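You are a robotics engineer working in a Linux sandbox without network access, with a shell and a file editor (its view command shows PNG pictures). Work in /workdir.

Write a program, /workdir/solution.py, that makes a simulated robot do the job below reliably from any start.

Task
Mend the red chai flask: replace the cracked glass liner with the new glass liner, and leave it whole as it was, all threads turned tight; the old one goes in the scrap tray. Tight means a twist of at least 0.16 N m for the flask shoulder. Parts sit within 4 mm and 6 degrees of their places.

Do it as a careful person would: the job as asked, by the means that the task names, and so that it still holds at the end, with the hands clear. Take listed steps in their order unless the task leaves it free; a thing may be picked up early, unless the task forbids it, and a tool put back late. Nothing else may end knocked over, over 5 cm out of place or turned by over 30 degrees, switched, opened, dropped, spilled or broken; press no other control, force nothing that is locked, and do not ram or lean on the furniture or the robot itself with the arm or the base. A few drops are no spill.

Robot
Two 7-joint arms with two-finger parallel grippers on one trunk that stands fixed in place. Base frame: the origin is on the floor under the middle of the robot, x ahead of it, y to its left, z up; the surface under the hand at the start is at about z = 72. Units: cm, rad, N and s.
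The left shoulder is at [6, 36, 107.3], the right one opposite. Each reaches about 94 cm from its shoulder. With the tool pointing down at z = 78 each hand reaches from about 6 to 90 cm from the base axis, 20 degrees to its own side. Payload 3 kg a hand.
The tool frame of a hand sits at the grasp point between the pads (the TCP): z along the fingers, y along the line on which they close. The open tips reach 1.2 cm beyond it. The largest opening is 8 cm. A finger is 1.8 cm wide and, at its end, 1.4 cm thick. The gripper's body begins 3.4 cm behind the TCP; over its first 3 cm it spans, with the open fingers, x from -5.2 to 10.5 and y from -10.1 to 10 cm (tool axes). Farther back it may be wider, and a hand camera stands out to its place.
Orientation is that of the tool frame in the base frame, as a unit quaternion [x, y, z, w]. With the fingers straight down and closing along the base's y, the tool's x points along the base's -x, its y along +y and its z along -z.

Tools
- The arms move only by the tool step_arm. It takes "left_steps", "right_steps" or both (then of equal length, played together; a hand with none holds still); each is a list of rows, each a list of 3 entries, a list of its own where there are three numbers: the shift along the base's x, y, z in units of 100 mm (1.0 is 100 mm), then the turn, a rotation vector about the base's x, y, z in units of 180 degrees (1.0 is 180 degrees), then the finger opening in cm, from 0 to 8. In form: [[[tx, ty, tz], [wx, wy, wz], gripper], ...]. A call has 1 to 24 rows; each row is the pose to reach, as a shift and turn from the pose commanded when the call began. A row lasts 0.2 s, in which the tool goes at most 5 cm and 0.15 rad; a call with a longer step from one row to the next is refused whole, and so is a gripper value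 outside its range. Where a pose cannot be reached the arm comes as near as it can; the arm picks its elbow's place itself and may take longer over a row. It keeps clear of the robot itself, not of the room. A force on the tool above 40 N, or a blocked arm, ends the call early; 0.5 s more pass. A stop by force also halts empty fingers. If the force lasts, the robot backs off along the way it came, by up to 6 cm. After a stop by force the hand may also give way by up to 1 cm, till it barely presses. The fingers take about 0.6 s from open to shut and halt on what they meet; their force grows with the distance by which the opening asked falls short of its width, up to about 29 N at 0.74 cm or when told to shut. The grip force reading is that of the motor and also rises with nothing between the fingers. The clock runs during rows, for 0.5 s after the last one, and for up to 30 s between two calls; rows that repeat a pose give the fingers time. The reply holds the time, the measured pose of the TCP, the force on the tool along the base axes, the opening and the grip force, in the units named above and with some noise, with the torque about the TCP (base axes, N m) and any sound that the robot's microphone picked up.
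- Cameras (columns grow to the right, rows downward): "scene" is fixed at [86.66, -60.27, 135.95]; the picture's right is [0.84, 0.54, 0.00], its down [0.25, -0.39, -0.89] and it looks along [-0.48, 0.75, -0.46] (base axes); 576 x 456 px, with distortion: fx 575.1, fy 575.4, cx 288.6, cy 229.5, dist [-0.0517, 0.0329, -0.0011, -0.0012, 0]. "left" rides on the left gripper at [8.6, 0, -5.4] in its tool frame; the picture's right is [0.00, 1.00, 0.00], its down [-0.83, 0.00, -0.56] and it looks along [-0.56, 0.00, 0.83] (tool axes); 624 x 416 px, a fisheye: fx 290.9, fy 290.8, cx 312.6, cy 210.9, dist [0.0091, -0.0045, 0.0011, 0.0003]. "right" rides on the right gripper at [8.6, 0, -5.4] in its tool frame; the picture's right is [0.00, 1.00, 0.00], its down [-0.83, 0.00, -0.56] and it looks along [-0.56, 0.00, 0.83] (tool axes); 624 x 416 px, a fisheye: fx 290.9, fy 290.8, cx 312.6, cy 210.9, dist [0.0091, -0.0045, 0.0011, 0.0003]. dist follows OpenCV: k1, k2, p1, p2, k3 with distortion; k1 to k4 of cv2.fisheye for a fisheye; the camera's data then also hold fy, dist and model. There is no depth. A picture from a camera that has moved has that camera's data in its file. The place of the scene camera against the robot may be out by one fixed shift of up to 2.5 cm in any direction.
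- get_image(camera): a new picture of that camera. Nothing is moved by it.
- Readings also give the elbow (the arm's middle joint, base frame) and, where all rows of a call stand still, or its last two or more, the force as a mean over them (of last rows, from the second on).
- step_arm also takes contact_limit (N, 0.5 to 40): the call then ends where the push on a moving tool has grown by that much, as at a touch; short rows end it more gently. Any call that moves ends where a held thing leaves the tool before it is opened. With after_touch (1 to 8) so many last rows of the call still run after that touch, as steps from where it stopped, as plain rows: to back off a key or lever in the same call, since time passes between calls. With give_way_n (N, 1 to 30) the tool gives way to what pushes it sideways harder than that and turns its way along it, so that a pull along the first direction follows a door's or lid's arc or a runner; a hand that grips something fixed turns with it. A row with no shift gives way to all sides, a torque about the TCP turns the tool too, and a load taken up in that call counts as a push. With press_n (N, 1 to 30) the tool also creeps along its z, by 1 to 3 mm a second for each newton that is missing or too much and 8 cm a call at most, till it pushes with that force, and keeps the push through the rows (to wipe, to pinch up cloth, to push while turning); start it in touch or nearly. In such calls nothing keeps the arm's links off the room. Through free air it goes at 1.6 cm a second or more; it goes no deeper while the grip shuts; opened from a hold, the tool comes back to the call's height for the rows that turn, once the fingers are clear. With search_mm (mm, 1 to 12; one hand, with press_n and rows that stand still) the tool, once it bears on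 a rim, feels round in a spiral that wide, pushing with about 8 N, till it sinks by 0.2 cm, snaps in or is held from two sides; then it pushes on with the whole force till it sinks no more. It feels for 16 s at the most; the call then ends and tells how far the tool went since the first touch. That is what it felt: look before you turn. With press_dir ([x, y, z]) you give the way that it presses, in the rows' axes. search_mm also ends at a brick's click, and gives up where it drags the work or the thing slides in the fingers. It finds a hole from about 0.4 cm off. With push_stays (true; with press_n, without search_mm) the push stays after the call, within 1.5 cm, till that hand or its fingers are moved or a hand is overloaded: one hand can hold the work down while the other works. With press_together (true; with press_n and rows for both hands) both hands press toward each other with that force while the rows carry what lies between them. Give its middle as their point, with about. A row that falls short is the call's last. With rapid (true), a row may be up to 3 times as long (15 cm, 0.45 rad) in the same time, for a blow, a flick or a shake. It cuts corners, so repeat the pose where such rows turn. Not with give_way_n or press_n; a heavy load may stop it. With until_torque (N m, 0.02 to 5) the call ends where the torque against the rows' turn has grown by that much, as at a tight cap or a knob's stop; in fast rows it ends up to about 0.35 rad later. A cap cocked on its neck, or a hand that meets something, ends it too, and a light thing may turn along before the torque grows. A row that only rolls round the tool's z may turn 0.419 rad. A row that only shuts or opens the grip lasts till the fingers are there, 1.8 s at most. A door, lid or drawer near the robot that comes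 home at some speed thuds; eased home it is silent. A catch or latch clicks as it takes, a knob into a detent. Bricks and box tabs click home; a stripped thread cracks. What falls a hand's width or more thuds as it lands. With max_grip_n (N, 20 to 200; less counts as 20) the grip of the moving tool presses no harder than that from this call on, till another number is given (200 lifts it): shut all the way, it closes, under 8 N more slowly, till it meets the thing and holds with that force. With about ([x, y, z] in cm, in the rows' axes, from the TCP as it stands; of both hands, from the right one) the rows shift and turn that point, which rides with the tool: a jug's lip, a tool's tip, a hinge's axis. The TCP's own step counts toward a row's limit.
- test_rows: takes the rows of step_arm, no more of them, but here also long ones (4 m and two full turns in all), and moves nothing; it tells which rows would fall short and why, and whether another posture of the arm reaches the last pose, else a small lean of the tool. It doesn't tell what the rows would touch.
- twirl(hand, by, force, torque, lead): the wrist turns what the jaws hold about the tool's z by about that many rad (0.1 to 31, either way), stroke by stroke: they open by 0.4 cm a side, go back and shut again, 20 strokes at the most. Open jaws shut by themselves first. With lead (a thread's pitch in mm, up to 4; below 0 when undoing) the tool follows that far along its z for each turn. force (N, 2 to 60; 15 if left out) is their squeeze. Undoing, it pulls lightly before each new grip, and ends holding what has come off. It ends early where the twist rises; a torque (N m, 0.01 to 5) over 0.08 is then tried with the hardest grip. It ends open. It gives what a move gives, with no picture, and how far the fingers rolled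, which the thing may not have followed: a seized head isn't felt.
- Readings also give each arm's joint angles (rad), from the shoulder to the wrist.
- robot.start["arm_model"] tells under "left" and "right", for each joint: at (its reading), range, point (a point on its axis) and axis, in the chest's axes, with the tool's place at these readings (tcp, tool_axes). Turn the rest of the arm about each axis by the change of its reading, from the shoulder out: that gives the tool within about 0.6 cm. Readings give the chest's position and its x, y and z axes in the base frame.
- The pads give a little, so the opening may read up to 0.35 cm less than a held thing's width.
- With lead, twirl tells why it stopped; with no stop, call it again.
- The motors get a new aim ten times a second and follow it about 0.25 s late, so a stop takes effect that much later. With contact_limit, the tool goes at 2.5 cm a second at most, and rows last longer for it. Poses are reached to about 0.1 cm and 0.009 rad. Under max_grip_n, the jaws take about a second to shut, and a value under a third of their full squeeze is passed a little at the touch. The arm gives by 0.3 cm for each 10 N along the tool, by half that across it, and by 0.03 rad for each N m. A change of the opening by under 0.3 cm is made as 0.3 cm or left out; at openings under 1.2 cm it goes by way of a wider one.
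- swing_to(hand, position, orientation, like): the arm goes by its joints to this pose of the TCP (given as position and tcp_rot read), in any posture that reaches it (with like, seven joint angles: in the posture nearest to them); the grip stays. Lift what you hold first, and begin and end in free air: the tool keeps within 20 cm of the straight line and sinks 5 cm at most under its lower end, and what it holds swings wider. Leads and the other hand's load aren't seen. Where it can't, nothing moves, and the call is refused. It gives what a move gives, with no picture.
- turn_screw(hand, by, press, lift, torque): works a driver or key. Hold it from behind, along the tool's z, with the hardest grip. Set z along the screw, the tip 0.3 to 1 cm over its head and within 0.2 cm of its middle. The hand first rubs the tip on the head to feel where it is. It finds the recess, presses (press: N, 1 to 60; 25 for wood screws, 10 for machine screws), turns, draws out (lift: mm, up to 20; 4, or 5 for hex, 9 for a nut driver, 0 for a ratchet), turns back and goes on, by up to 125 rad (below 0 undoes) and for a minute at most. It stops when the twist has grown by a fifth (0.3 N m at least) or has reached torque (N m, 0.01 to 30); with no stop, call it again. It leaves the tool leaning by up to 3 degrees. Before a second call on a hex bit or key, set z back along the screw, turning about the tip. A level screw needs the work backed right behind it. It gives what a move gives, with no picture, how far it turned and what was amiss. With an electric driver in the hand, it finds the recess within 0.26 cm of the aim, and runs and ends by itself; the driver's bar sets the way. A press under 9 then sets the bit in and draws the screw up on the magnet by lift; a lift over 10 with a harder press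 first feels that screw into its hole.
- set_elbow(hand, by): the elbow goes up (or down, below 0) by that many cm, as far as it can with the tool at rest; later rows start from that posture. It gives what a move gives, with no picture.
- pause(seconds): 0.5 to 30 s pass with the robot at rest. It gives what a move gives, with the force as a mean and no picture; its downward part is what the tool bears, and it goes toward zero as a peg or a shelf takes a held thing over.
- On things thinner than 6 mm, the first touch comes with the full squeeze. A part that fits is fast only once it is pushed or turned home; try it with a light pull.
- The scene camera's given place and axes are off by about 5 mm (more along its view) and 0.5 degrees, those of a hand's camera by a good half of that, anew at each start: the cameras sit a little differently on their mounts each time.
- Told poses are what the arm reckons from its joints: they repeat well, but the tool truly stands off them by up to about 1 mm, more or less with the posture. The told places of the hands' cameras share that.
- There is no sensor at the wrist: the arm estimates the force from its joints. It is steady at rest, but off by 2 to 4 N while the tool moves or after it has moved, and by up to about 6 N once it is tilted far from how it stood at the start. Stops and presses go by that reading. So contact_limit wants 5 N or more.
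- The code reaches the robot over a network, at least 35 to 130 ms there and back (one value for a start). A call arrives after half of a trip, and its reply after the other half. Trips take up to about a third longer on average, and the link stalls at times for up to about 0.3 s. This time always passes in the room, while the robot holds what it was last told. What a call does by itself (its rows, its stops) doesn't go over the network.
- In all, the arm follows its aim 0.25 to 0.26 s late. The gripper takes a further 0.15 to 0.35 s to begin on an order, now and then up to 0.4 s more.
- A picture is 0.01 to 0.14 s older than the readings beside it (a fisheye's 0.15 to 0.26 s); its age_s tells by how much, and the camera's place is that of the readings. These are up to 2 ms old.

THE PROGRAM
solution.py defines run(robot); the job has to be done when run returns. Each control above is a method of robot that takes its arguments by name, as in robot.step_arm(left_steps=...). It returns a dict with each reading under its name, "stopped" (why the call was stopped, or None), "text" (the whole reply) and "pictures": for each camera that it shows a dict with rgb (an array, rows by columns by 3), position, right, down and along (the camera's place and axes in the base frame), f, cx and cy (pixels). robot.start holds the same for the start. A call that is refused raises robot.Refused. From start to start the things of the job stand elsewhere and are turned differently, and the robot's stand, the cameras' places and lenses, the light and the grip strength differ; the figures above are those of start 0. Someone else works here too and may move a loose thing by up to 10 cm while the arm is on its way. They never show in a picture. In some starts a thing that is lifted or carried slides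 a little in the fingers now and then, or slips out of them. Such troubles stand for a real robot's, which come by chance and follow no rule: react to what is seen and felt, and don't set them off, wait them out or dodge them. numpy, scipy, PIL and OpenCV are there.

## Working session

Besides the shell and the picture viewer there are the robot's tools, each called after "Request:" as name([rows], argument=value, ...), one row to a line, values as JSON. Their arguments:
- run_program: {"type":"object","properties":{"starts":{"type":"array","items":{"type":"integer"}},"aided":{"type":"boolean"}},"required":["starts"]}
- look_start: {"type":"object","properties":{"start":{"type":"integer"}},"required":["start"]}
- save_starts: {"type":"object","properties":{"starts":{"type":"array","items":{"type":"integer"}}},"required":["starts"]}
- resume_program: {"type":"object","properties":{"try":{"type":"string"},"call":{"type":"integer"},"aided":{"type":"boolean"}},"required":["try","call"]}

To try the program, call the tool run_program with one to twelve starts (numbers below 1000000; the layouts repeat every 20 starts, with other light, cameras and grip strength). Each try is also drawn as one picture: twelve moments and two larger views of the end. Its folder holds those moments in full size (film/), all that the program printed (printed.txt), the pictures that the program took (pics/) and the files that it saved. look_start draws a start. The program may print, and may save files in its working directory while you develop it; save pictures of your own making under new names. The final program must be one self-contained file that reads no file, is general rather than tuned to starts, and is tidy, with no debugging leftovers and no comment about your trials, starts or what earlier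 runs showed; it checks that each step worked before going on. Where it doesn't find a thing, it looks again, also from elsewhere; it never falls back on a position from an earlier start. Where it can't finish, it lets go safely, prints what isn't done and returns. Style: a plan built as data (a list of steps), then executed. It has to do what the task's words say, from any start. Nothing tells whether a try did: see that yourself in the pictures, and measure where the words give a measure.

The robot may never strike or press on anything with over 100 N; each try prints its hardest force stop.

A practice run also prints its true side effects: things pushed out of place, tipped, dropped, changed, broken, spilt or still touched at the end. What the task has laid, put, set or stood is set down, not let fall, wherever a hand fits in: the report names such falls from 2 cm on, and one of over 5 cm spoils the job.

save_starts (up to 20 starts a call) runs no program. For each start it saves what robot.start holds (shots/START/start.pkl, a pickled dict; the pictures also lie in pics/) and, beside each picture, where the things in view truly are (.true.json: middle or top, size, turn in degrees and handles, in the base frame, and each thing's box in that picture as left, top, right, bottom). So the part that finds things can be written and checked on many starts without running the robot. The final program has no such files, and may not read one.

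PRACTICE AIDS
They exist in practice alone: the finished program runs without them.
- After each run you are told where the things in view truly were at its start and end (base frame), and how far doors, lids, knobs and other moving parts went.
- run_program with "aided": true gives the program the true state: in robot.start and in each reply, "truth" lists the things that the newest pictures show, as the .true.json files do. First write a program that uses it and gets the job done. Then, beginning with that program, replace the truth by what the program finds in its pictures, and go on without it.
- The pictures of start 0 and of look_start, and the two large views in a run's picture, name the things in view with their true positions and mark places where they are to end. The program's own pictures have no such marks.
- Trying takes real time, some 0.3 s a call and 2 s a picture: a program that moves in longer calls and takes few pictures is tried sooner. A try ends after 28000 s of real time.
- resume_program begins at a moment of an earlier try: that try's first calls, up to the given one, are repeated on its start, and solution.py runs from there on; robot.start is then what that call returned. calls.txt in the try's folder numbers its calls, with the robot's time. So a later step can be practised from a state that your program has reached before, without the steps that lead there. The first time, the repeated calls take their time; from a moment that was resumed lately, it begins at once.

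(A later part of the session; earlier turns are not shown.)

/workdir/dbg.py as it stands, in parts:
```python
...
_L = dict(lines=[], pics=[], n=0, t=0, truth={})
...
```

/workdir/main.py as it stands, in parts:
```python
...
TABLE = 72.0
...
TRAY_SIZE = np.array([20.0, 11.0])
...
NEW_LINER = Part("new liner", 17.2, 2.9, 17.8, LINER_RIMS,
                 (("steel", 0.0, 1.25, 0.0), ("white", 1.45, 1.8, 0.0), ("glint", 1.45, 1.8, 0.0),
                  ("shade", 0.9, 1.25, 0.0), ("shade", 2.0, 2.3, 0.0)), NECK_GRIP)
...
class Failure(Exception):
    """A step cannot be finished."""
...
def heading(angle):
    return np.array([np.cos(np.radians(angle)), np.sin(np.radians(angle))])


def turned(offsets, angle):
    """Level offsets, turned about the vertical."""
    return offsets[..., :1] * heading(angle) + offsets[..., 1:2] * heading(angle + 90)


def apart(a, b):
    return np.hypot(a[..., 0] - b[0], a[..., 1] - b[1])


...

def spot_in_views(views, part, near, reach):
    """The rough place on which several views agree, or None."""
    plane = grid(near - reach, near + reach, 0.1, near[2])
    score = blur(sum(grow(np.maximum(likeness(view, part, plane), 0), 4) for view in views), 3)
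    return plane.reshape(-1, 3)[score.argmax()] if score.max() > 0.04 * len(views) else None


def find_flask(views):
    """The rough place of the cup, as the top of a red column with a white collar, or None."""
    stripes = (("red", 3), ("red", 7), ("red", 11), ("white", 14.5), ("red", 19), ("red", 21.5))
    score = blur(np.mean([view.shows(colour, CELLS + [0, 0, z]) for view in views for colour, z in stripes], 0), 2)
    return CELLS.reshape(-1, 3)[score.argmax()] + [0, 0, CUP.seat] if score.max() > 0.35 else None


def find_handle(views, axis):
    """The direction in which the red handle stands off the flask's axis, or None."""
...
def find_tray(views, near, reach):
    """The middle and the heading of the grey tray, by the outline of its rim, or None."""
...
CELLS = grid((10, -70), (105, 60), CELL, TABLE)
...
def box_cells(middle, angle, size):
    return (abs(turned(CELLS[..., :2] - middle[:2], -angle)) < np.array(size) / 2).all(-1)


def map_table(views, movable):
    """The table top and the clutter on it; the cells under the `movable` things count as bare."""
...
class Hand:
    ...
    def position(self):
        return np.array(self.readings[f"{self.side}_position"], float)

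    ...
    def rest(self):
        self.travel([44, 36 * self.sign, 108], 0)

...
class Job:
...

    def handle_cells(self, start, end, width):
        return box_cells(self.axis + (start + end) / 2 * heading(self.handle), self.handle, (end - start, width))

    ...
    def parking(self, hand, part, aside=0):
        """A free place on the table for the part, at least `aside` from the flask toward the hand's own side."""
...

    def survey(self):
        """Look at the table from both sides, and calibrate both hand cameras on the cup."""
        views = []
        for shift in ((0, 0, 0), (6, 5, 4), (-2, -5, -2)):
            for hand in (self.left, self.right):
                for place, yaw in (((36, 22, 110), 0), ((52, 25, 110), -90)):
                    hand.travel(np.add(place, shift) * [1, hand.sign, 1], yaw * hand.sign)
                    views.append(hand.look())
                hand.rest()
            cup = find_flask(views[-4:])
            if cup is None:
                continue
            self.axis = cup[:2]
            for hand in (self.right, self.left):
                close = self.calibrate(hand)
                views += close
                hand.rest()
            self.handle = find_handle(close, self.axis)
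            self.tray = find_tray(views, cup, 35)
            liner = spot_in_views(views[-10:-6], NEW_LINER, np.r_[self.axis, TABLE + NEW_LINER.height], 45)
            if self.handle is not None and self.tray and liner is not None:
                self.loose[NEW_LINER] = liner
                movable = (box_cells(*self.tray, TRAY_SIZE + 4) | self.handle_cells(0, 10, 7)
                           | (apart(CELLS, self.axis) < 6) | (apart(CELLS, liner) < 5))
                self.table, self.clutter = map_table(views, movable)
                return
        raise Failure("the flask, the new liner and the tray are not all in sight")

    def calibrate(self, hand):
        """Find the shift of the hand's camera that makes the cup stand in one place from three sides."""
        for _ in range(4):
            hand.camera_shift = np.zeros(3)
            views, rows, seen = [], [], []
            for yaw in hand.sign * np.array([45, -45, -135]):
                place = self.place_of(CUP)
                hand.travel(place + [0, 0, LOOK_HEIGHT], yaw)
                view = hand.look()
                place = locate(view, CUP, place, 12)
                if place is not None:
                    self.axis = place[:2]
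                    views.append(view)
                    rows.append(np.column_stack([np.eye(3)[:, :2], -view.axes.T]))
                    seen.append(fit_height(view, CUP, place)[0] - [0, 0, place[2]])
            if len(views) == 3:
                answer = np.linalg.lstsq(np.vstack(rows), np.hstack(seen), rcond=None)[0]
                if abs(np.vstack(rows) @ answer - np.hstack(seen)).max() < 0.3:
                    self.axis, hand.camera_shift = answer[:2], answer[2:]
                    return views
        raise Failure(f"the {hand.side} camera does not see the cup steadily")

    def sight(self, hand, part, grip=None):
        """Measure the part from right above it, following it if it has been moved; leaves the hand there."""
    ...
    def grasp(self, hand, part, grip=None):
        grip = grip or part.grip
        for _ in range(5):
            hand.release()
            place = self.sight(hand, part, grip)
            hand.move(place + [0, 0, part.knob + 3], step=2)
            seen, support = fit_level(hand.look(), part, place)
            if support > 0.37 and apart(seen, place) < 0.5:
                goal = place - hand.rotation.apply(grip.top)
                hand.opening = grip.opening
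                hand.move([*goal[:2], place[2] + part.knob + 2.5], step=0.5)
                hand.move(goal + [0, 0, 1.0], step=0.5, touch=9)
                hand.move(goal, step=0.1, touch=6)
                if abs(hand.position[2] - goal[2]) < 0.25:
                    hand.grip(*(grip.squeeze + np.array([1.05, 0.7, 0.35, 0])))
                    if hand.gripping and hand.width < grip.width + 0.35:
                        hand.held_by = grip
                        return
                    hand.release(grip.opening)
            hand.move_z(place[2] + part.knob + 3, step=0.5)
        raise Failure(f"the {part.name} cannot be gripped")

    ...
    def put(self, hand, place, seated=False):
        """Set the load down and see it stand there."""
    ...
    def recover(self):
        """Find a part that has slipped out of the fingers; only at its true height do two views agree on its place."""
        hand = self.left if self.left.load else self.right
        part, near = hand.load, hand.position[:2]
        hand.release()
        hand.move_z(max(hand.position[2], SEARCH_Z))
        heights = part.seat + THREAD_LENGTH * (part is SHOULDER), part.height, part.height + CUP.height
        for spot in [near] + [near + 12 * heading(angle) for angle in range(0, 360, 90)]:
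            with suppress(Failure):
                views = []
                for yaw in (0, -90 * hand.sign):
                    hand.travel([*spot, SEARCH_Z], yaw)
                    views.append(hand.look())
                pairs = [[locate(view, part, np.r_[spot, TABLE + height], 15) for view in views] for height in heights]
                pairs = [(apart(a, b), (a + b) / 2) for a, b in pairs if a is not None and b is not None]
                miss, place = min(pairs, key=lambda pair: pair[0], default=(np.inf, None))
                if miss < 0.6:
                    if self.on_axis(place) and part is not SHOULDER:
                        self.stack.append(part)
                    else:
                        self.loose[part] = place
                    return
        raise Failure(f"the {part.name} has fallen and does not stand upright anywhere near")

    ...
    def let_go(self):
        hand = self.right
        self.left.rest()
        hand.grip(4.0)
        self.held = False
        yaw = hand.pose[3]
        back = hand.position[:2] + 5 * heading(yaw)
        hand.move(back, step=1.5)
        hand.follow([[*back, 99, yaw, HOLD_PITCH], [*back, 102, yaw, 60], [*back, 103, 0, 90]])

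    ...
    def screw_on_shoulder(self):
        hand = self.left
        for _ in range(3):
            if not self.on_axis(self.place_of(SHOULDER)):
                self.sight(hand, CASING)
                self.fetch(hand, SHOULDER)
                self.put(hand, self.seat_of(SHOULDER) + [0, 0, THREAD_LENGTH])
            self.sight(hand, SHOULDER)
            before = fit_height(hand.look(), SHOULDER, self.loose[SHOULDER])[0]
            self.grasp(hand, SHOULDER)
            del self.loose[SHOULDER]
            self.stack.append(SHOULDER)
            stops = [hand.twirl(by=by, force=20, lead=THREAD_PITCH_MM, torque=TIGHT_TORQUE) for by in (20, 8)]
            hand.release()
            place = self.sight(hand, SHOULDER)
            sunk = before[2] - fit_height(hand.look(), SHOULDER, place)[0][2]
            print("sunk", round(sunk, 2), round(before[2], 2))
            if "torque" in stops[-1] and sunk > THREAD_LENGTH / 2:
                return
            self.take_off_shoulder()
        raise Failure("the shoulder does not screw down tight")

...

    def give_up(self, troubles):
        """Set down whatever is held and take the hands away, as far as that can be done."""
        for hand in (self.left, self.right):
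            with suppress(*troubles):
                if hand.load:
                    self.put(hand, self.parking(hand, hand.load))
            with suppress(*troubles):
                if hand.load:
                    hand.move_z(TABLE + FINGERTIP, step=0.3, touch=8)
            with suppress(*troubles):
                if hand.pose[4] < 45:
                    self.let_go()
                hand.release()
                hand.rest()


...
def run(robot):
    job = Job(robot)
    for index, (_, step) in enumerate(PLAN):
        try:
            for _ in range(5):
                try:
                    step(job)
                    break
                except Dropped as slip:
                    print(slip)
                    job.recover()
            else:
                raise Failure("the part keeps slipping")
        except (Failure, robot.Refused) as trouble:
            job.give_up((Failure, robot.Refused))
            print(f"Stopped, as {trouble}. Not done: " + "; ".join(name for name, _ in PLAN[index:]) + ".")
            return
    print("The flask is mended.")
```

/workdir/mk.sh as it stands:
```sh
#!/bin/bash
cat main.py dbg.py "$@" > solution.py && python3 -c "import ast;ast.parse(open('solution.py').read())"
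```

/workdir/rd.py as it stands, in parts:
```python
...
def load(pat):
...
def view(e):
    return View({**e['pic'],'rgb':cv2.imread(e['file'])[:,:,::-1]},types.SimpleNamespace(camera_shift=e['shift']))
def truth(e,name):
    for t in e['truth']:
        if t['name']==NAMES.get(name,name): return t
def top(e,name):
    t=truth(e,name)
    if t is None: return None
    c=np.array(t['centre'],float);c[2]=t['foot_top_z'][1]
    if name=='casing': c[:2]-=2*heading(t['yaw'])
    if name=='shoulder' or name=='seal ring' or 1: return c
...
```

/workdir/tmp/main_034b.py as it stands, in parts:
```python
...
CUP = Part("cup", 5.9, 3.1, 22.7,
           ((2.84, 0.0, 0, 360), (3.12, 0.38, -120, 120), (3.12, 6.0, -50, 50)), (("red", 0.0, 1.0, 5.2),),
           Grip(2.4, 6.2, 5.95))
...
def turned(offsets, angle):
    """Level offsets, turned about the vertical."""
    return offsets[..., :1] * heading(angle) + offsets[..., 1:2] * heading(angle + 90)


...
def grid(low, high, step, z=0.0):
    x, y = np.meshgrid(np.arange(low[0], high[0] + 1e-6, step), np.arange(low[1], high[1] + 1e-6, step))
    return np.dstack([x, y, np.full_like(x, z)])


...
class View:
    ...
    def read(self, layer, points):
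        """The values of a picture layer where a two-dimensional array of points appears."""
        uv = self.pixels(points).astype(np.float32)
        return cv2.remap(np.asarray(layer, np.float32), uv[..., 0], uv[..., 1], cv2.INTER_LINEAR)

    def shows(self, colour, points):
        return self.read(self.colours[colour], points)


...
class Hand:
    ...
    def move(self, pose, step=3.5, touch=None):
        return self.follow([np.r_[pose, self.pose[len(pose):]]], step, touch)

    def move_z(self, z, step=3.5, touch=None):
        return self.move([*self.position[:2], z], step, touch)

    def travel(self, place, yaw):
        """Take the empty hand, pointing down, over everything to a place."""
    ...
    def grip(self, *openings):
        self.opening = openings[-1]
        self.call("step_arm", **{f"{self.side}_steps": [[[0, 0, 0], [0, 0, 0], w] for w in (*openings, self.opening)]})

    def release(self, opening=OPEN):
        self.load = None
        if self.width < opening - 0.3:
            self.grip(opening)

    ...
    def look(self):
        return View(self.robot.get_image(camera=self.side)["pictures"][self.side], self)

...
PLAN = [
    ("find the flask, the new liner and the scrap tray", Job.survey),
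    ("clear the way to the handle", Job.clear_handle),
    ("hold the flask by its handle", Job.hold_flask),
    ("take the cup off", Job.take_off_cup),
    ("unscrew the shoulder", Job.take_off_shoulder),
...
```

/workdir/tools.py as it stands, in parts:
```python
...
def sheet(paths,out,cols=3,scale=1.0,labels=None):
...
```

Request:
resume_program(try="034_start59", call=87, aided=true)

```text
start 59: the program ran to its end; ended at 514 s after 208 calls; force stops 0; side effects: cf casing is still touched; picture: runs/036_start59/film.png
truly, at the start (base frame, cm): new glass liner middle [41.5, -10.2, 80.6], turned -127.0 degrees; flask shoulder middle [44.5, 8.0, 88.3], turned -90.0 degrees; red flask cup middle [44.5, 8.0, 91.8], turned -90.0 degrees; scrap top [39.6, 24.6, 72.4], turned -100.0 degrees; scrap tray middle [39.6, 24.6, 73.7], turned -100.0 degrees; flask casing middle [44.5, 6.0, 79.0], turned -90.0 degrees
truly, at the end (base frame, cm): new glass liner middle [49.0, -38.6, 80.6], turned -127.0 degrees; flask stopper middle [44.5, 8.0, 92.3], turned -89.0 degrees; flask shoulder middle [44.5, 8.0, 88.3], turned -89.0 degrees; red flask cup middle [64.5, 21.2, 74.9], turned 179.0 degrees; scrap top [39.6, 24.6, 72.4], turned -100.0 degrees; flask casing middle [44.6, 6.0, 79.0], turned -89.0 degrees; ladle middle [71.0, 10.0, 76.4], turned 180.0 degrees; serving spoon middle [71.0, 0.0, 73.1], turned 180.0 degrees; scrap tray middle [39.6, 24.6, 73.7], turned -100.0 degrees; kitchen scale tare button middle [58.9, -21.0, 73.9], slid to -0.0 (shut 0.0, open 0.2); kitchen scale middle [67.5, -15.5, 72.9], turned -90.0 degrees; garlic bulb middle [94.0, 28.0, 76.8], turned -171.0 degrees; groundnut bowl middle [62.5, -35.0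, 75.4], turned 180.0 degrees; pestle middle [82.5, -17.0, 73.9], turned -85.0 degrees
truly, parts that move: kitchen scale tare button slides from 0 (shut) to 2 (open) mm: -0 at the start, -0 to -0 on the way, -0 at the end; dial turns from 0 (shut) to 355 (open) degrees: 0 at the start, 0 to 0 on the way, 0 at the end
cup fall 6 speed 0 -> ([63.9, 21.1, 74.9], 0) moved 0.1 
cup fall 12 speed 0 -> ([64.0, 21.0, 74.9], 0) moved 0.0 
cup fall 18 speed 0 -> ([64.0, 21.1, 74.9], 0) moved 0.1 
cup fall 24 speed 0 -> ([64.0, 21.1, 74.9], 0) moved 0.1 
cup fall 6 speed 9 -> ([63.5, 21.0, 74.9], 0) moved 0.5 
cup fall 12 speed 4 -> ([63.9, 21.0, 74.9], 0) moved 0.1 
cup fall 24 speed 4 -> ([64.3, 21.3, 74.9], 0) moved 0.4 
cup fall 24 speed 9 -> ([64.7, 21.4, 74.9], 0) moved 0.8 
cup fall 24 speed 9 -> ([64.5, 21.2, 74.9], 0) moved 0.5 
The flask is mended.
```

```bash
cd /workdir && cat > e15.py <<'EOF'
def _tr(name):
    t=[x for x in _L['now'] if x['name']==name]
    return t and (t[0]['centre'],t[0]['tilt'])
def _exp(job):
    h=job.left;h.load=CUP;h.held_by=CUP.grip
    h.grip(_W);print('squeeze',_W,'width',h.width,'force',h.readings['left_grip_force'])
    try:
        h.move_z(101.5,step=1.0);print(h.width,h.readings['left_grip_force'])
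        h.move([77.5,17.0,101.5,-90],step=2.0);print(h.width,h.readings['left_grip_force'])
        h.move_z(78,step=0.5,touch=9);print('no slip')
    except Dropped: print('slip at',h.position,h.width)
    h.release();h.move_z(102)
    for yaw in (0,-90,-180):
        h.travel([72,17,102],yaw);h.look()
        if _tr('red flask cup'): break
    print(_tr('red flask cup'))
_RESUME=('/workdir/runs/031_start54', 74,'own')
PLAN[:]=[('exp',_exp)]
_W=6.12
EOF
./mk.sh e15.py
```

```text
(no output)
```

Request:
resume_program(try="031_start54", call=84, aided=true)

```text
start 54: the program ran to its end; ended at 175 s after 7 calls; force stops 0; side effects: cf casing is still touched; picture: runs/037_start54/film.png
truly, at the start (base frame, cm): new glass liner middle [59.2, -19.6, 80.6], turned -51.0 degrees; flask shoulder middle [54.5, 3.0, 88.3], turned -90.0 degrees; red flask cup middle [54.5, 3.0, 91.8], turned -90.0 degrees; scrap top [56.5, 19.2, 72.4], turned -80.0 degrees; scrap tray middle [56.5, 19.2, 73.7], turned -80.0 degrees; flask casing middle [54.5, 1.0, 79.0], turned -90.0 degrees; ladle middle [81.0, 5.0, 76.4], turned 180.0 degrees; kitchen scale tare button middle [68.9, -26.0, 73.9], slid to -0.0 (shut 0.0, open 0.2)
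truly, at the end (base frame, cm): flask stopper middle [54.5, 3.0, 92.3], turned -89.0 degrees; flask shoulder middle [54.6, 3.0, 88.3], turned -88.0 degrees; red flask cup middle [83.3, 26.5, 75.1], turned -33.0 degrees; scrap top [56.5, 19.2, 72.4], turned -80.0 degrees; flask casing middle [54.7, 1.0, 79.0], turned -88.0 degrees; ladle middle [81.0, 5.0, 76.4], turned 180.0 degrees; serving spoon middle [81.0, -5.0, 73.1], turned 180.0 degrees; scrap tray middle [56.5, 19.2, 73.7], turned -80.0 degrees; kitchen scale tare button middle [68.9, -26.0, 73.9], slid to -0.0 (shut 0.0, open 0.2); kitchen scale middle [77.5, -20.5, 72.9], turned -90.0 degrees; groundnut bowl middle [72.5, -40.0, 75.4], turned 180.0 degrees; garlic bulb middle [104.0, 23.0, 76.8], turned -171.0 degrees; pestle middle [92.5, -22.0, 73.9], turned -85.0 degrees
truly, parts that move: kitchen scale tare button slides from 0 (shut) to 2 (open) mm: -0 at the start, -0 to -0 on the way, -0 at the end
squeeze 6.12 width 6.19 force 20.1
6.19 20.8
slip at [ 77.43  16.93 101.48] 6.09
([83.3, 26.5, 75.1], 90)
The flask is mended.
```

```bash
cd /workdir && sed -i 's/^_W=.*/_W=6.2/' e15.py && ./mk.sh e15.py
```

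```text
(no output)
```

Request:
resume_program(try="031_start54", call=84, aided=true)

```text
start 54: the program ran to its end; ended at 188 s after 9 calls; force stops 0; side effects: cf casing is still touched; picture: runs/038_start54/film.png
truly, at the start (base frame, cm): new glass liner middle [59.2, -19.6, 80.6], turned -51.0 degrees; flask shoulder middle [54.5, 3.0, 88.3], turned -90.0 degrees; red flask cup middle [54.5, 3.0, 91.8], turned -90.0 degrees; scrap top [56.5, 19.2, 72.4], turned -80.0 degrees; scrap tray middle [56.5, 19.2, 73.7], turned -80.0 degrees; flask casing middle [54.5, 1.0, 79.0], turned -90.0 degrees; ladle middle [81.0, 5.0, 76.4], turned 180.0 degrees; kitchen scale tare button middle [68.9, -26.0, 73.9], slid to -0.0 (shut 0.0, open 0.2)
truly, at the end (base frame, cm): flask stopper middle [54.5, 3.0, 92.3], turned -89.0 degrees; flask shoulder middle [54.6, 3.0, 88.3], turned -88.0 degrees; red flask cup middle [77.8, 16.7, 74.9], turned 178.0 degrees; scrap top [56.5, 19.2, 72.4], turned -80.0 degrees; flask casing middle [54.7, 1.0, 79.0], turned -88.0 degrees; ladle middle [81.0, 5.0, 76.4], turned 180.0 degrees; serving spoon middle [81.0, -5.0, 73.1], turned 180.0 degrees; scrap tray middle [56.5, 19.2, 73.7], turned -80.0 degrees; kitchen scale tare button middle [68.9, -26.0, 73.9], slid to -0.0 (shut 0.0, open 0.2); kitchen scale middle [77.5, -20.5, 72.9], turned -90.0 degrees; groundnut bowl middle [72.5, -40.0, 75.4], turned 180.0 degrees; garlic bulb middle [104.0, 23.0, 76.8], turned -171.0 degrees; pestle middle [92.5, -22.0, 73.9], turned -85.0 degrees
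truly, parts that move: kitchen scale tare button slides from 0 (shut) to 2 (open) mm: -0 at the start, -0 to -0 on the way, -0 at the end
squeeze 6.2 width 6.19 force 0.1
6.19 0.3
6.19 0.3
no slip
([77.8, 16.7, 74.9], 0)
The flask is mended.
```

```bash
cd /workdir && python3 - <<'EOF'
from rd import *; from tools import sheet
def stat(e):
    v=view(e);p=top(e,'cup')
    g=grid(p-1.5,p+1.5,0.25,p[2]);d=v.eye-p;d[2]=0;d/=np.linalg.norm(d)
    w=np.array([[p+3.1*np.r_[turned(d[:2],a),0]-[0,0,z] for a in range(-40,41,10)] for z in (1,2,3)])
    f=v.read(v.image,g).mean((0,1));wl=v.read(v.image,w).mean((0,1))
    return np.round(f[0]-wl[0],2), round(float(v.shows('dark',g).mean()),2),round(float(f[0]),2)
for r in ('031','033','036','034_start69','030_start49','030_start50'):
    print(r,[(truth(e,'cup')['tilt'],*stat(e)) for e in load(r) if truth(e,'cup') and not e.get('load') and (e['tag'].endswith('recover') or r=='036' and e['tag']=='') and truth(e,'cup')['centre'][2]<76][:8])
P=load('037');sheet([e['file'] for e in P],'tmp/a.png',cols=2);print([truth(e,'cup') for e in P])
EOF
```

```text
031 [(180, np.float32(-0.37), 1.0, 4.36), (180, np.float32(-0.55), 1.0, 4.2)]
033 [(0, np.float32(0.28), 0.04, 5.26), (0, np.float32(0.26), 0.0, 5.23)]
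036 [(0, np.float32(0.32), 0.0, 5.5), (0, np.float32(0.47), 0.0, 5.47), (0, np.float32(0.52), 0.0, 5.46), (0, np.float32(0.31), 0.0, 5.43), (0, np.float32(0.47), 0.0, 5.5), (0, np.float32(0.5), 0.0, 5.43), (0, np.float32(0.31), 0.0, 5.4), (0, np.float32(0.46), 0.0, 5.55)]
034_start69 []
030_start49 [(0, np.float32(0.67), 0.0, 5.48), (0, np.float32(0.19), 0.41, 4.99)]
030_start50 [(0, np.float32(0.45), 0.0, 5.3)]
[{'name': 'red flask cup', 'centre': [83.3, 26.5, 75.1], 'size': [6.2, 6.2, 5.9], 'yaw': -33.0, 'tilt': 90, 'foot_top_z': [71.6, 78.6]}]
```

View /workdir/tmp/a.png

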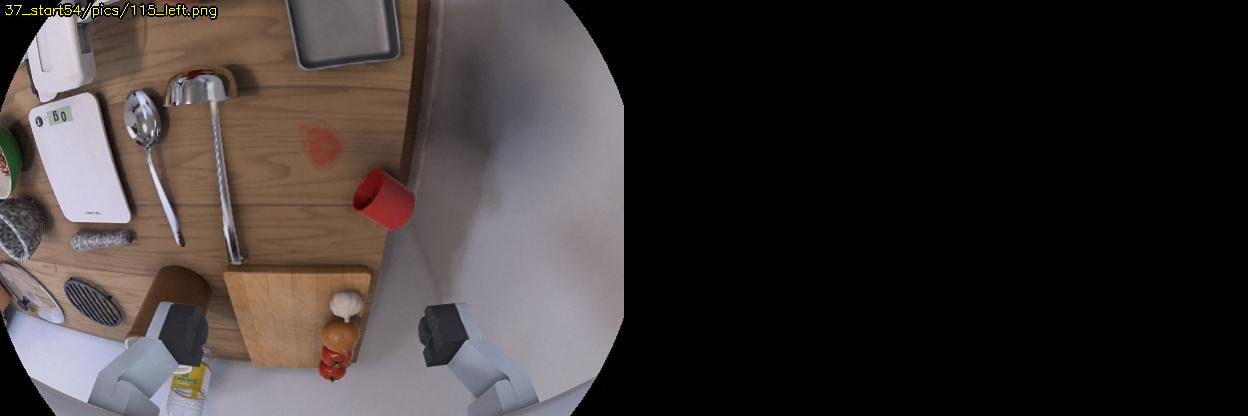

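```bash
cd /workdir && python3 - <<'EOF'
s=open('main.py').read()
def rep(a,b,n=1):
    global s
    assert s.count(a)==n,(a,s.count(a))
    s=s.replace(a,b)
a=s.index("    def survey(self):"); b=s.index("    def calibrate(self")
s=s[:a]+'''    def survey(self):
        for shift in ((0, 0, 0), (6, 5, 4)):
            with suppress(Failure):
                return self.look_around(shift)
        self.look_around((-2, -5, -2))

    def look_around(self, shift):
        """Look at the table from both sides, and calibrate both hand cameras on the cup."""
        far = []
        for hand in (self.left, self.right):
            for place, yaw in (((36, 22, 110), 0), ((52, 25, 110), -90)):
                hand.travel(np.add(place, shift) * [1, hand.sign, 1], yaw * hand.sign)
                far.append(hand.look())
            hand.rest()
        cup = find_flask(far)
        if cup is None:
            raise Failure("the flask is not in sight")
        self.axis = cup[:2]
        close = self.calibrate(self.right) + self.calibrate(self.left)
        self.handle = find_handle(close[-3:], self.axis)
        self.tray = find_tray(far + close, cup, 35)
        liner = spot_in_views(far, NEW_LINER, np.r_[self.axis, TABLE + NEW_LINER.height], 45)
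        if self.handle is None or self.tray is None or liner is None:
            raise Failure("the flask's handle, the new liner and the tray are not all in sight")
        self.loose[NEW_LINER] = liner
        movable = (box_cells(*self.tray, TRAY_SIZE + 4) | self.handle_cells(0, 10, 7)
                   | (apart(CELLS, self.axis) < 6) | (apart(CELLS, liner) < 5))
        self.table, self.clutter = map_table(far + close, movable)

'''+s[b:]
rep('''                    self.axis, hand.camera_shift = answer[:2], answer[2:]
                    return views
        raise Failure''','''                    self.axis, hand.camera_shift = answer[:2], answer[2:]
                    hand.rest()
                    return views
        hand.rest()
        raise Failure''')
rep('''        hand.grip(4.0)
        self.held = False
''','''        if self.held:                                       # the flask may have swivelled about its handle
            self.handle = bearing(hand.position[:2] - self.axis)
        hand.grip(4.0)
        self.held = False
''')
rep('''def turned(offsets, angle):''','''def bearing(offset):
    return np.degrees(np.arctan2(offset[1], offset[0]))


def turned(offsets, angle):''')
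rep('''            print("sunk", round(sunk, 2), round(before[2], 2))\n''','')
rep('''def spot_in_views(''','''def mouth_up(view, cup):
    """Whether the standing cup shows its inside, which is darker than its wall."""
    toward = bearing(view.eye - cup)
    wall = [[cup + [*CUP.radius * heading(toward + angle), -depth] for angle in range(-40, 41, 10)] for depth in (1, 2, 3)]
    face = grid(cup - 1.5, cup + 1.5, 0.25, cup[2])
    return view.read(view.image, face)[..., 0].mean() < view.read(view.image, np.array(wall))[..., 0].mean() - 0.1


def spot_in_views(''')
rep("                if miss < 0.6:\n","                if miss < 0.6 and not (part is CUP and all(mouth_up(view, place) for view in views)):\n")
rep('''        hand = self.left if self.left.load else self.right
        part, near''','''        hand = self.loaded_hand()
        part, near''')
rep('''    def handle_cells(self''','''    def loaded_hand(self):
        return next((hand for hand in (self.left, self.right) if hand.load), None)

    def handle_cells(self''')
rep('''    def give_up(self, troubles):''','''    # Working through the plan.

    def attempt(self, step):
        """Do a step; begin it afresh when a part has slipped or would not go to its place."""
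        for _ in range(6):
            try:
                if hand := self.loaded_hand():
                    self.put(hand, self.parking(hand, hand.load))
                return step(self)
            except Failure as trouble:
                if not self.loaded_hand():
                    raise
                print(f"Trying again, as {trouble}.")
                if isinstance(trouble, Dropped):
                    self.recover()
        raise Failure("every try has failed")

    def give_up(self, troubles):''')
a=s.index("            for _ in range(5):\n                try:\n                    step(job)"); b=s.index("        except (Failure, robot.Refused) as trouble")
s=s[:a]+"            job.attempt(step)\n"+s[b:]
open('main.py','w').write(s)
EOF
./mk.sh; python3 -c "import main"; python3 --version
```

```text
Python 3.13.15
```

Request:
run_program(starts=[71])

```text
start 71: the program ran to its end; ended at 744 s after 374 calls; force stops 0; side effects: none; picture: runs/039_start71/film.png
truly, at the start (base frame, cm): new glass liner middle [41.1, -21.6, 80.6], turned 116.0 degrees; flask shoulder middle [49.5, 3.0, 88.3], turned -90.0 degrees; red flask cup middle [49.5, 3.0, 91.8], turned -90.0 degrees; scrap top [47.5, 16.0, 72.4], turned -90.0 degrees
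truly, at the end (base frame, cm): flask shoulder middle [49.5, 2.9, 88.3], turned -89.0 degrees; red flask cup middle [49.5, 2.9, 91.8], turned -88.0 degrees; cracked glass liner middle [47.9, 15.9, 81.0], turned -89.0 degrees; scrap top [47.5, 16.0, 72.4], turned -90.0 degrees; scrap tray middle [47.5, 16.0, 73.7], turned -90.0 degrees; kitchen scale tare button middle [63.9, -26.0, 73.9], slid to -0.0 (shut 0.0, open 0.2); groundnut bowl middle [67.5, -40.0, 75.4], turned 180.0 degrees; milk jug middle [66.5, -56.5, 77.0], turned -80.0 degrees
truly, parts that move: kitchen scale tare button slides from 0 (shut) to 2 (open) mm: -0 at the start, -0 to -0 on the way, -0 at the end
The flask is mended.
```

Request:
run_program(starts=[72,73,74,75,76,77,78,79,80,81,82,83])

```text
start 72: the program ran to its end; ended at 778 s after 413 calls; force stops 0; side effects: none; picture: runs/040_start72/film.png
truly, at the start (base frame, cm): new glass liner middle [43.4, -11.1, 80.6], turned -52.0 degrees; flask shoulder middle [54.5, 8.0, 88.3], turned -90.0 degrees; red flask cup middle [54.5, 8.0, 91.8], turned -90.0 degrees; scrap top [54.1, 23.5, 72.4], turned -81.0 degrees; scrap tray middle [54.1, 23.5, 73.7], turned -81.0 degrees
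truly, at the end (base frame, cm): flask shoulder middle [54.6, 7.9, 88.3], turned -91.0 degrees; red flask cup middle [54.6, 7.9, 91.8], turned -172.0 degrees; cracked glass liner middle [54.7, 23.8, 81.0], turned -89.0 degrees; scrap top [54.1, 23.5, 72.4], turned -81.0 degrees; scrap tray middle [54.1, 23.5, 73.7], turned -81.0 degrees; flask casing middle [54.7, 5.9, 79.0], turned -89.0 degrees; groundnut bowl middle [72.5, -35.0, 75.4], turned 180.0 degrees; milk jug middle [71.5, -51.5, 77.0], turned -80.0 degrees; kitchen scale tare button middle [68.9, -21.0, 73.9], slid to -0.0 (shut 0.0, open 0.2)
truly, parts that move: kitchen scale tare button slides from 0 (shut) to 2 (open) mm: -0 at the start, -0 to -0 on the way, -0 at the end; left table drawer slides from 0 (shut) to 320 (open) mm: 0 at the start, 0 to 0 on the way, 0 at the end
Trying again, as the cup slipped out of the fingers.
The flask is mended.

start 73: the program ran to its end; ended at 831 s after 405 calls; force stops 0; side effects: none; picture: runs/040_start73/film.png
truly, at the start (base frame, cm): new glass liner middle [39.1, -7.3, 80.6], turned 124.0 degrees; flask shoulder middle [49.5, 3.0, 88.3], turned -90.0 degrees; red flask cup middle [49.5, 3.0, 91.8], turned -90.0 degrees; scrap top [44.3, 18.0, 72.4], turned -86.0 degrees; kitchen scale tare button middle [63.9, -26.0, 73.9], slid to -0.0 (shut 0.0, open 0.2); scrap tray middle [44.3, 18.0, 73.7], turned -86.0 degrees; groundnut bowl middle [67.5, -40.0, 75.4], turned 180.0 degrees; kitchen scale middle [72.5, -20.5, 72.9], turned -90.0 degrees
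truly, at the end (base frame, cm): flask shoulder middle [49.5, 3.0, 88.3], turned -87.0 degrees; red flask cup middle [49.5, 3.0, 91.8], turned -85.0 degrees; cracked glass liner middle [44.6, 18.2, 81.0], turned -89.0 degrees; scrap top [44.3, 18.0, 72.4], turned -86.0 degrees; scrap tray middle [44.3, 18.0, 73.7], turned -86.0 degrees; groundnut bowl middle [67.5, -40.0, 75.4], turned 180.0 degrees; kitchen scale tare button middle [63.9, -26.0, 73.9], slid to -0.0 (shut 0.0, open 0.2); milk jug middle [66.5, -56.5, 77.0], turned -80.0 degrees
truly, parts that move: kitchen scale tare button slides from 0 (shut) to 2 (open) mm: -0 at the start, -0 to -0 on the way, -0 at the end
The flask is mended.

start 74: the program ran to its end; ended at 738 s after 388 calls; force stops 0; side effects: none; picture: runs/040_start74/film.png
truly, at the start (base frame, cm): new glass liner middle [59.2, -19.6, 80.6], turned -51.0 degrees; flask shoulder middle [54.5, 3.0, 88.3], turned -90.0 degrees; red flask cup middle [54.5, 3.0, 91.8], turned -90.0 degrees; scrap top [56.5, 19.3, 72.4], turned -80.0 degrees; flask casing middle [54.5, 1.0, 79.0], turned -90.0 degrees; kitchen scale tare button middle [68.9, -26.0, 73.9], slid to -0.0 (shut 0.0, open 0.2); scrap tray middle [56.5, 19.3, 73.7], turned -80.0 degrees; kitchen scale middle [77.5, -20.5, 72.9], turned -90.0 degrees
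truly, at the end (base frame, cm): flask shoulder middle [54.5, 3.0, 88.3], turned -91.0 degrees; red flask cup middle [54.5, 3.0, 91.8], turned -91.0 degrees; cracked glass liner middle [56.4, 19.1, 81.0], turned -90.0 degrees; scrap top [56.5, 19.3, 72.4], turned -80.0 degrees; scrap tray middle [56.5, 19.3, 73.7], turned -80.0 degrees; kitchen scale tare button middle [68.9, -26.0, 73.9], slid to -0.0 (shut 0.0, open 0.2); groundnut bowl middle [72.5, -40.0, 75.4], turned 180.0 degrees
truly, parts that move: kitchen scale tare button slides from 0 (shut) to 2 (open) mm: -0 at the start, -0 to -0 on the way, -0 at the end; left table drawer slides from 0 (shut) to 320 (open) mm: 0 at the start, 0 to 0 on the way, 0 at the end
The flask is mended.

start 75: the program ran to its end; ended at 738 s after 380 calls; force stops 0; side effects: none; picture: runs/040_start75/film.png
truly, at the start (base frame, cm): new glass liner middle [42.3, 9.3, 80.6], turned 93.0 degrees; flask shoulder middle [54.5, 13.0, 88.3], turned -90.0 degrees; red flask cup middle [54.5, 13.0, 91.8], turned -90.0 degrees; scrap top [49.4, 27.7, 72.4], turned -76.0 degrees; flask casing middle [54.5, 11.0, 79.0], turned -90.0 degrees; kitchen scale tare button middle [68.9, -16.0, 73.9], slid to -0.0 (shut 0.0, open 0.2); kitchen scale middle [77.5, -10.5, 72.9], turned -90.0 degrees; groundnut bowl middle [72.5, -30.0, 75.4], turned 180.0 degrees
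truly, at the end (base frame, cm): flask shoulder middle [54.9, 12.9, 88.3], turned -91.0 degrees; red flask cup middle [54.9, 12.9, 91.8], turned -177.0 degrees; cracked glass liner middle [49.7, 27.8, 81.0], turned -88.0 degrees; scrap top [49.4, 27.7, 72.4], turned -76.0 degrees; scrap tray middle [49.4, 27.7, 73.7], turned -76.0 degrees; flask casing middle [54.8, 10.9, 79.0], turned -91.0 degrees; milk jug middle [71.5, -46.5, 77.0], turned -80.0 degrees; groundnut bowl middle [72.5, -30.0, 75.4], turned 180.0 degrees
truly, parts that move: kitchen scale tare button slides from 0 (shut) to 2 (open) mm: -0 at the start, -0 to -0 on the way, -0 at the end
The flask is mended.

start 76: the program ran to its end; ended at 842 s after 432 calls; force stops 0; side effects: none; picture: runs/040_start76/film.png
truly, at the start (base frame, cm): new glass liner middle [44.1, -21.8, 80.6], turned -77.0 degrees; flask shoulder middle [44.5, 3.0, 88.3], turned -90.0 degrees; red flask cup middle [44.5, 3.0, 91.8], turned -90.0 degrees; scrap top [46.6, 18.8, 72.4], turned -95.0 degrees; ladle middle [71.0, 5.0, 76.4], turned 180.0 degrees; scrap tray middle [46.6, 18.8, 73.7], turned -95.0 degrees; flask casing middle [44.5, 1.0, 79.0], turned -90.0 degrees
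truly, at the end (base frame, cm): flask shoulder middle [44.7, 2.8, 88.3], turned -92.0 degrees; red flask cup middle [44.7, 2.8, 91.8], turned -88.0 degrees; cracked glass liner middle [47.2, 19.1, 81.0], turned -89.0 degrees; scrap top [46.6, 18.8, 72.4], turned -95.0 degrees; groundnut bowl middle [62.5, -40.0, 75.4], turned 180.0 degrees; kitchen scale tare button middle [58.9, -26.0, 73.9], slid to -0.0 (shut 0.0, open 0.2); scrap tray middle [46.6, 18.8, 73.7], turned -95.0 degrees; milk jug middle [61.5, -56.5, 77.0], turned -80.0 degrees; kitchen scale middle [67.5, -20.5, 72.9], turned -90.0 degrees
truly, parts that move: kitchen scale tare button slides from 0 (shut) to 2 (open) mm: -0 at the start, -0 to -0 on the way, -0 at the end; left table drawer slides from 0 (shut) to 320 (open) mm: 0 at the start, 0 to 0 on the way, 0 at the end
The flask is mended.

start 77: the program ran to its end; ended at 784 s after 401 calls; force stops 0; side effects: none; picture: runs/040_start77/film.png
truly, at the start (base frame, cm): new glass liner middle [36.3, -7.6, 80.6], turned 82.0 degrees; flask shoulder middle [44.5, 13.0, 88.3], turned -90.0 degrees; red flask cup middle [44.5, 13.0, 91.8], turned -90.0 degrees; scrap top [49.5, 31.6, 72.4], turned -88.0 degrees; flask casing middle [44.5, 11.0, 79.0], turned -90.0 degrees; kitchen scale tare button middle [58.9, -16.0, 73.9], slid to -0.0 (shut 0.0, open 0.2); scrap tray middle [49.5, 31.6, 73.7], turned -88.0 degrees; kitchen scale middle [67.5, -10.5, 72.9], turned -90.0 degrees; serving spoon middle [71.0, 5.0, 73.1], turned 180.0 degrees
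truly, at the end (base frame, cm): flask shoulder middle [44.7, 12.9, 88.3], turned -89.0 degrees; red flask cup middle [44.7, 12.9, 91.8], turned -85.0 degrees; cracked glass liner middle [49.7, 31.3, 81.0], turned -90.0 degrees; scrap top [49.5, 31.6, 72.4], turned -88.0 degrees; scrap tray middle [49.5, 31.6, 73.7], turned -88.0 degrees; milk jug middle [61.5, -46.5, 77.0], turned -80.0 degrees; groundnut bowl middle [62.5, -30.0, 75.4], turned 180.0 degrees; flask casing middle [44.7, 10.9, 79.0], turned -89.0 degrees; kitchen scale tare button middle [58.9, -16.0, 73.9], slid to -0.0 (shut 0.0, open 0.2); ladle middle [71.0, 15.0, 76.4], turned 180.0 degrees
truly, parts that move: kitchen scale tare button slides from 0 (shut) to 2 (open) mm: -0 at the start, -0 to -0 on the way, -0 at the end
Trying again, as the cup slipped out of the fingers.
The flask is mended.

start 78: the program ran to its end; ended at 771 s after 386 calls; force stops 0; side effects: none; picture: runs/040_start78/film.png
truly, at the start (base frame, cm): new glass liner middle [54.2, -11.8, 80.6], turned 155.0 degrees; flask shoulder middle [54.5, 3.0, 88.3], turned -90.0 degrees; red flask cup middle [54.5, 3.0, 91.8], turned -90.0 degrees; scrap top [55.9, 18.5, 72.4], turned -99.0 degrees; flask casing middle [54.5, 1.0, 79.0], turned -90.0 degrees; scrap tray middle [55.9, 18.5, 73.7], turned -99.0 degrees; ladle middle [81.0, 5.0, 76.4], turned 180.0 degrees
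truly, at the end (base frame, cm): flask shoulder middle [54.7, 2.9, 88.3], turned -94.0 degrees; red flask cup middle [54.7, 2.9, 91.8], turned -94.0 degrees; cracked glass liner middle [55.9, 18.2, 81.0], turned -90.0 degrees; scrap top [55.9, 18.5, 72.4], turned -99.0 degrees; scrap tray middle [55.9, 18.5, 73.7], turned -99.0 degrees; kitchen scale tare button middle [68.9, -26.0, 73.9], slid to -0.0 (shut 0.0, open 0.2); groundnut bowl middle [72.5, -40.0, 75.4], turned 180.0 degrees
truly, parts that move: kitchen scale tare button slides from 0 (shut) to 2 (open) mm: -0 at the start, -0 to -0 on the way, -0 at the end; left table drawer slides from 0 (shut) to 320 (open) mm: 0 at the start, 0 to 0 on the way, 0 at the end
The flask is mended.

start 79: the program ran to its end; ended at 802 s after 403 calls; force stops 0; side effects: none; picture: runs/040_start79/film.png
truly, at the start (base frame, cm): new glass liner middle [41.5, -10.2, 80.6], turned -127.0 degrees; flask shoulder middle [44.5, 8.0, 88.3], turned -90.0 degrees; red flask cup middle [44.5, 8.0, 91.8], turned -90.0 degrees; scrap top [39.6, 24.6, 72.4], turned -100.0 degrees; flask casing middle [44.5, 6.0, 79.0], turned -90.0 degrees; kitchen scale tare button middle [58.9, -21.0, 73.9], slid to -0.0 (shut 0.0, open 0.2); ladle middle [71.0, 10.0, 76.4], turned 180.0 degrees
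truly, at the end (base frame, cm): flask shoulder middle [44.4, 7.9, 88.3], turned -89.0 degrees; red flask cup middle [44.4, 7.9, 91.8], turned -87.0 degrees; cracked glass liner middle [39.0, 25.0, 81.0], turned -89.0 degrees; scrap top [39.6, 24.6, 72.4], turned -100.0 degrees; scrap tray middle [39.6, 24.6, 73.7], turned -100.0 degrees; groundnut bowl middle [62.5, -35.0, 75.4], turned 180.0 degrees; milk jug middle [61.5, -51.5, 77.0], turned -80.0 degrees; kitchen scale tare button middle [58.9, -21.0, 73.9], slid to -0.0 (shut 0.0, open 0.2); flask casing middle [44.4, 5.9, 79.0], turned -89.0 degrees
truly, parts that move: kitchen scale tare button slides from 0 (shut) to 2 (open) mm: -0 at the start, -0 to -0 on the way, -0 at the end
The flask is mended.

start 80: the program ran to its end; ended at 793 s after 395 calls; force stops 0; side effects: none; picture: runs/040_start80/film.png
truly, at the start (base frame, cm): new glass liner middle [49.0, -12.8, 80.6], turned -1.0 degrees; flask shoulder middle [59.5, 3.0, 88.3], turned -90.0 degrees; red flask cup middle [59.5, 3.0, 91.8], turned -90.0 degrees; scrap top [64.1, 17.0, 72.4], turned -94.0 degrees; kitchen scale tare button middle [73.9, -26.0, 73.9], slid to -0.0 (shut 0.0, open 0.2); kitchen scale middle [82.5, -20.5, 72.9], turned -90.0 degrees; flask casing middle [59.5, 1.0, 79.0], turned -90.0 degrees; groundnut bowl middle [77.5, -40.0, 75.4], turned 180.0 degrees; serving spoon middle [86.0, -5.0, 73.1], turned 180.0 degrees; ladle middle [86.0, 5.0, 76.4], turned 180.0 degrees
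truly, at the end (base frame, cm): flask shoulder middle [59.6, 3.0, 88.3], turned -92.0 degrees; red flask cup middle [59.6, 3.0, 91.8], turned -92.0 degrees; cracked glass liner middle [62.8, 16.7, 81.0], turned -88.0 degrees; scrap top [64.1, 17.0, 72.4], turned -94.0 degrees; scrap tray middle [64.1, 17.0, 73.7], turned -94.0 degrees
truly, parts that move: kitchen scale tare button slides from 0 (shut) to 2 (open) mm: -0 at the start, -0 to -0 on the way, -0 at the end
Trying again, as the new liner slipped out of the fingers.
The flask is mended.

start 81: the program ran to its end; ended at 753 s after 378 calls; force stops 0; side effects: none; picture: runs/040_start81/film.png
truly, at the start (base frame, cm): new glass liner middle [54.7, -10.5, 80.6], turned -158.0 degrees; flask shoulder middle [49.5, 3.0, 88.3], turned -90.0 degrees; red flask cup middle [49.5, 3.0, 91.8], turned -90.0 degrees; scrap top [43.6, 20.7, 72.4], turned -91.0 degrees; kitchen scale tare button middle [63.9, -26.0, 73.9], slid to -0.0 (shut 0.0, open 0.2); kitchen scale middle [72.5, -20.5, 72.9], turned -90.0 degrees; groundnut bowl middle [67.5, -40.0, 75.4], turned 180.0 degrees
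truly, at the end (base frame, cm): flask shoulder middle [49.4, 2.9, 88.3], turned -90.0 degrees; red flask cup middle [49.4, 2.9, 91.8], turned -86.0 degrees; cracked glass liner middle [43.7, 20.8, 81.0], turned -90.0 degrees; scrap top [43.6, 20.7, 72.4], turned -91.0 degrees; scrap tray middle [43.6, 20.7, 73.7], turned -91.0 degrees; kitchen scale tare button middle [63.9, -26.0, 73.9], slid to -0.0 (shut 0.0, open 0.2); groundnut bowl middle [67.5, -40.0, 75.4], turned 180.0 degrees; milk jug middle [66.5, -56.5, 77.0], turned -80.0 degrees
truly, parts that move: kitchen scale tare button slides from 0 (shut) to 2 (open) mm: -0 at the start, -0 to -0 on the way, -0 at the end
The flask is mended.

start 82: the program ran to its end; ended at 779 s after 373 calls; force stops 0; side effects: none; picture: runs/040_start82/film.png
truly, at the start (base frame, cm): new glass liner middle [48.1, 6.4, 80.6], turned 119.0 degrees; flask shoulder middle [59.5, 13.0, 88.3], turned -90.0 degrees; red flask cup middle [59.5, 13.0, 91.8], turned -90.0 degrees; scrap top [59.9, 29.7, 72.4], turned -86.0 degrees; flask casing middle [59.5, 11.0, 79.0], turned -90.0 degrees
truly, at the end (base frame, cm): flask shoulder middle [59.9, 13.1, 88.3], turned -92.0 degrees; red flask cup middle [59.9, 13.1, 91.8], turned -86.0 degrees; cracked glass liner middle [60.4, 29.8, 81.0], turned -89.0 degrees; scrap top [59.9, 29.7, 72.4], turned -86.0 degrees; scrap tray middle [59.9, 29.7, 73.7], turned -86.0 degrees; flask casing middle [59.9, 11.1, 79.0], turned -91.0 degrees
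truly, parts that move: kitchen scale tare button slides from 0 (shut) to 2 (open) mm: -0 at the start, -0 to -0 on the way, -0 at the end; left table drawer slides from 0 (shut) to 320 (open) mm: 0 at the start, 0 to 0 on the way, 0 at the end
The flask is mended.

start 83: the program ran to its end; ended at 787 s after 394 calls; force stops 0; side effects: none; picture: runs/040_start83/film.png
truly, at the start (base frame, cm): new glass liner middle [61.6, -7.9, 80.6], turned -165.0 degrees; flask shoulder middle [59.5, 8.0, 88.3], turned -90.0 degrees; red flask cup middle [59.5, 8.0, 91.8], turned -90.0 degrees; scrap top [55.8, 18.8, 72.4], turned -89.0 degrees; kitchen scale tare button middle [73.9, -21.0, 73.9], slid to -0.0 (shut 0.0, open 0.2); scrap tray middle [55.8, 18.8, 73.7], turned -89.0 degrees; flask casing middle [59.5, 6.0, 79.0], turned -90.0 degrees; groundnut bowl middle [77.5, -35.0, 75.4], turned 180.0 degrees; kitchen scale middle [82.5, -15.5, 72.9], turned -90.0 degrees
truly, at the end (base frame, cm): flask shoulder middle [59.8, 7.9, 88.3], turned -78.0 degrees; red flask cup middle [59.8, 7.9, 91.8], turned -88.0 degrees; cracked glass liner middle [55.7, 18.7, 81.0], turned -89.0 degrees; scrap top [55.8, 18.8, 72.4], turned -89.0 degrees; scrap tray middle [55.8, 18.8, 73.7], turned -89.0 degrees; flask casing middle [59.8, 5.9, 79.0], turned -91.0 degrees
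truly, parts that move: kitchen scale tare button slides from 0 (shut) to 2 (open) mm: -0 at the start, -0 to -0 on the way, -0 at the end; left table drawer slides from 0 (shut) to 320 (open) mm: 0 at the start, 0 to 0 on the way, 0 at the end; right table drawer slides from 0 (shut) to 320 (open) mm: -0 at the start, -0 to -0 on the way, -0 at the end
The flask is mended.
```

```bash
cd /workdir && wc -l main.py solution.py && cp main.py tmp/main_040.py && for r in runs/039_* runs/040_*; do echo "$(basename $r) lowers=$(grep -c "contact_limit': 7" $r/log.txt) misses=$(grep -c 'locate .* None err' $r/log.txt) twirls=$(grep -c ' twirl ' $r/log.txt) snap=$(grep -c 'snap' $r/log.txt) inhand=$(grep -c INHAND $r/log.txt) $(grep 'screw_on_shoulder l twirl' $r/log.txt | grep -o 'rose to the torque\|rolled: [0-9.]*' | tr '\n' ' ')"; done; grep -hE "left the tool|INHAND" runs/040_*/log.txt | cut -c1-150; grep -H "STOP" runs/040_*/log.txt | grep -v "changed by as much\|left the tool\|rose to the torque\|come off its thread" | cut -c1-220
```

```text
   998 main.py
  1113 solution.py
  2111 total
039_start71 lowers=9 misses=0 twirls=3 snap=1 inhand=0 rose to the torque rolled: 12.217 rose to the torque rolled: 0.035 
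040_start72 lowers=9 misses=4 twirls=3 snap=1 inhand=1 rose to the torque rolled: 12.235 rose to the torque rolled: 0.035 
040_start73 lowers=14 misses=0 twirls=3 snap=1 inhand=4 rose to the torque rolled: 12.392 rose to the torque rolled: 0.017 
040_start74 lowers=9 misses=0 twirls=3 snap=1 inhand=0 rose to the torque rolled: 12.235 rose to the torque rolled: 0.035 
040_start75 lowers=10 misses=0 twirls=3 snap=1 inhand=0 rose to the torque rolled: 12.497 rose to the torque rolled: 0.035 
040_start76 lowers=16 misses=0 twirls=3 snap=1 inhand=1 rose to the torque rolled: 12.392 rose to the torque rolled: 0.035 
040_start77 lowers=9 misses=4 twirls=3 snap=1 inhand=0 rose to the torque rolled: 12.409 rose to the torque rolled: 0.035 
040_start78 lowers=9 misses=0 twirls=3 snap=1 inhand=0 rose to the torque rolled: 12.217 rose to the torque rolled: 0.017 
040_start79 lowers=9 misses=0 twirls=3 snap=1 inhand=0 rose to the torque rolled: 12.147 rose to the torque rolled: 0.017 
040_start80 lowers=9 misses=2 twirls=3 snap=1 inhand=0 rose to the torque rolled: 12.479 rose to the torque rolled: 0.017 
040_start81 lowers=9 misses=0 twirls=3 snap=1 inhand=0 rose to the torque rolled: 12.392 rose to the torque rolled: 0.035 
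040_start82 lowers=9 misses=0 twirls=3 snap=1 inhand=0 rose to the torque rolled: 12.497 rose to the torque rolled: 0.035 
040_start83 lowers=10 misses=0 twirls=3 snap=1 inhand=0 rose to the torque rolled: 12.497 rose to the torque rolled: 0.035 
 79  147.8 attempt/take_off_cup/put/lower l  [75.96 22.99 79.66] w 5.9 0.0 F [-1 -0 -1]  STOP stopped in row 2 (left hand): the held thing left the to
290  530.5    INHAND seal ring est [0.04 0.00 0.35] pitch 90.0 true None tilt []
267  538.0    INHAND seal ring est [-0.09 -0.00 0.42] pitch 90.0 true None tilt []
319  620.3    INHAND shoulder est [-0.18 -0.00 -0.01] pitch 95.2 true None tilt []
324  627.9    INHAND shoulder est [-0.19 -0.00 -0.02] pitch 95.0 true None tilt []
329  635.6    INHAND shoulder est [-0.19 0.00 -0.02] pitch 95.0 true None tilt []
287  545.7    INHAND seal ring est [0.39 -0.00 -0.03] pitch 90.0 true None tilt []
 68  131.8 attempt/take_off_cup/put/carry l  [44.53 13.01 99.12] w 5.91 0.1 F [0 -1 -0]  STOP stopped in row 6 (left hand): the held thing left the to
211  416.0 attempt/insert_new_liner/carry r  [56.89 -38.23 90.83] w 3.33 0.1 F [-1 0 -1]  STOP stopped in row 5 (right hand): the held thing left the 
```

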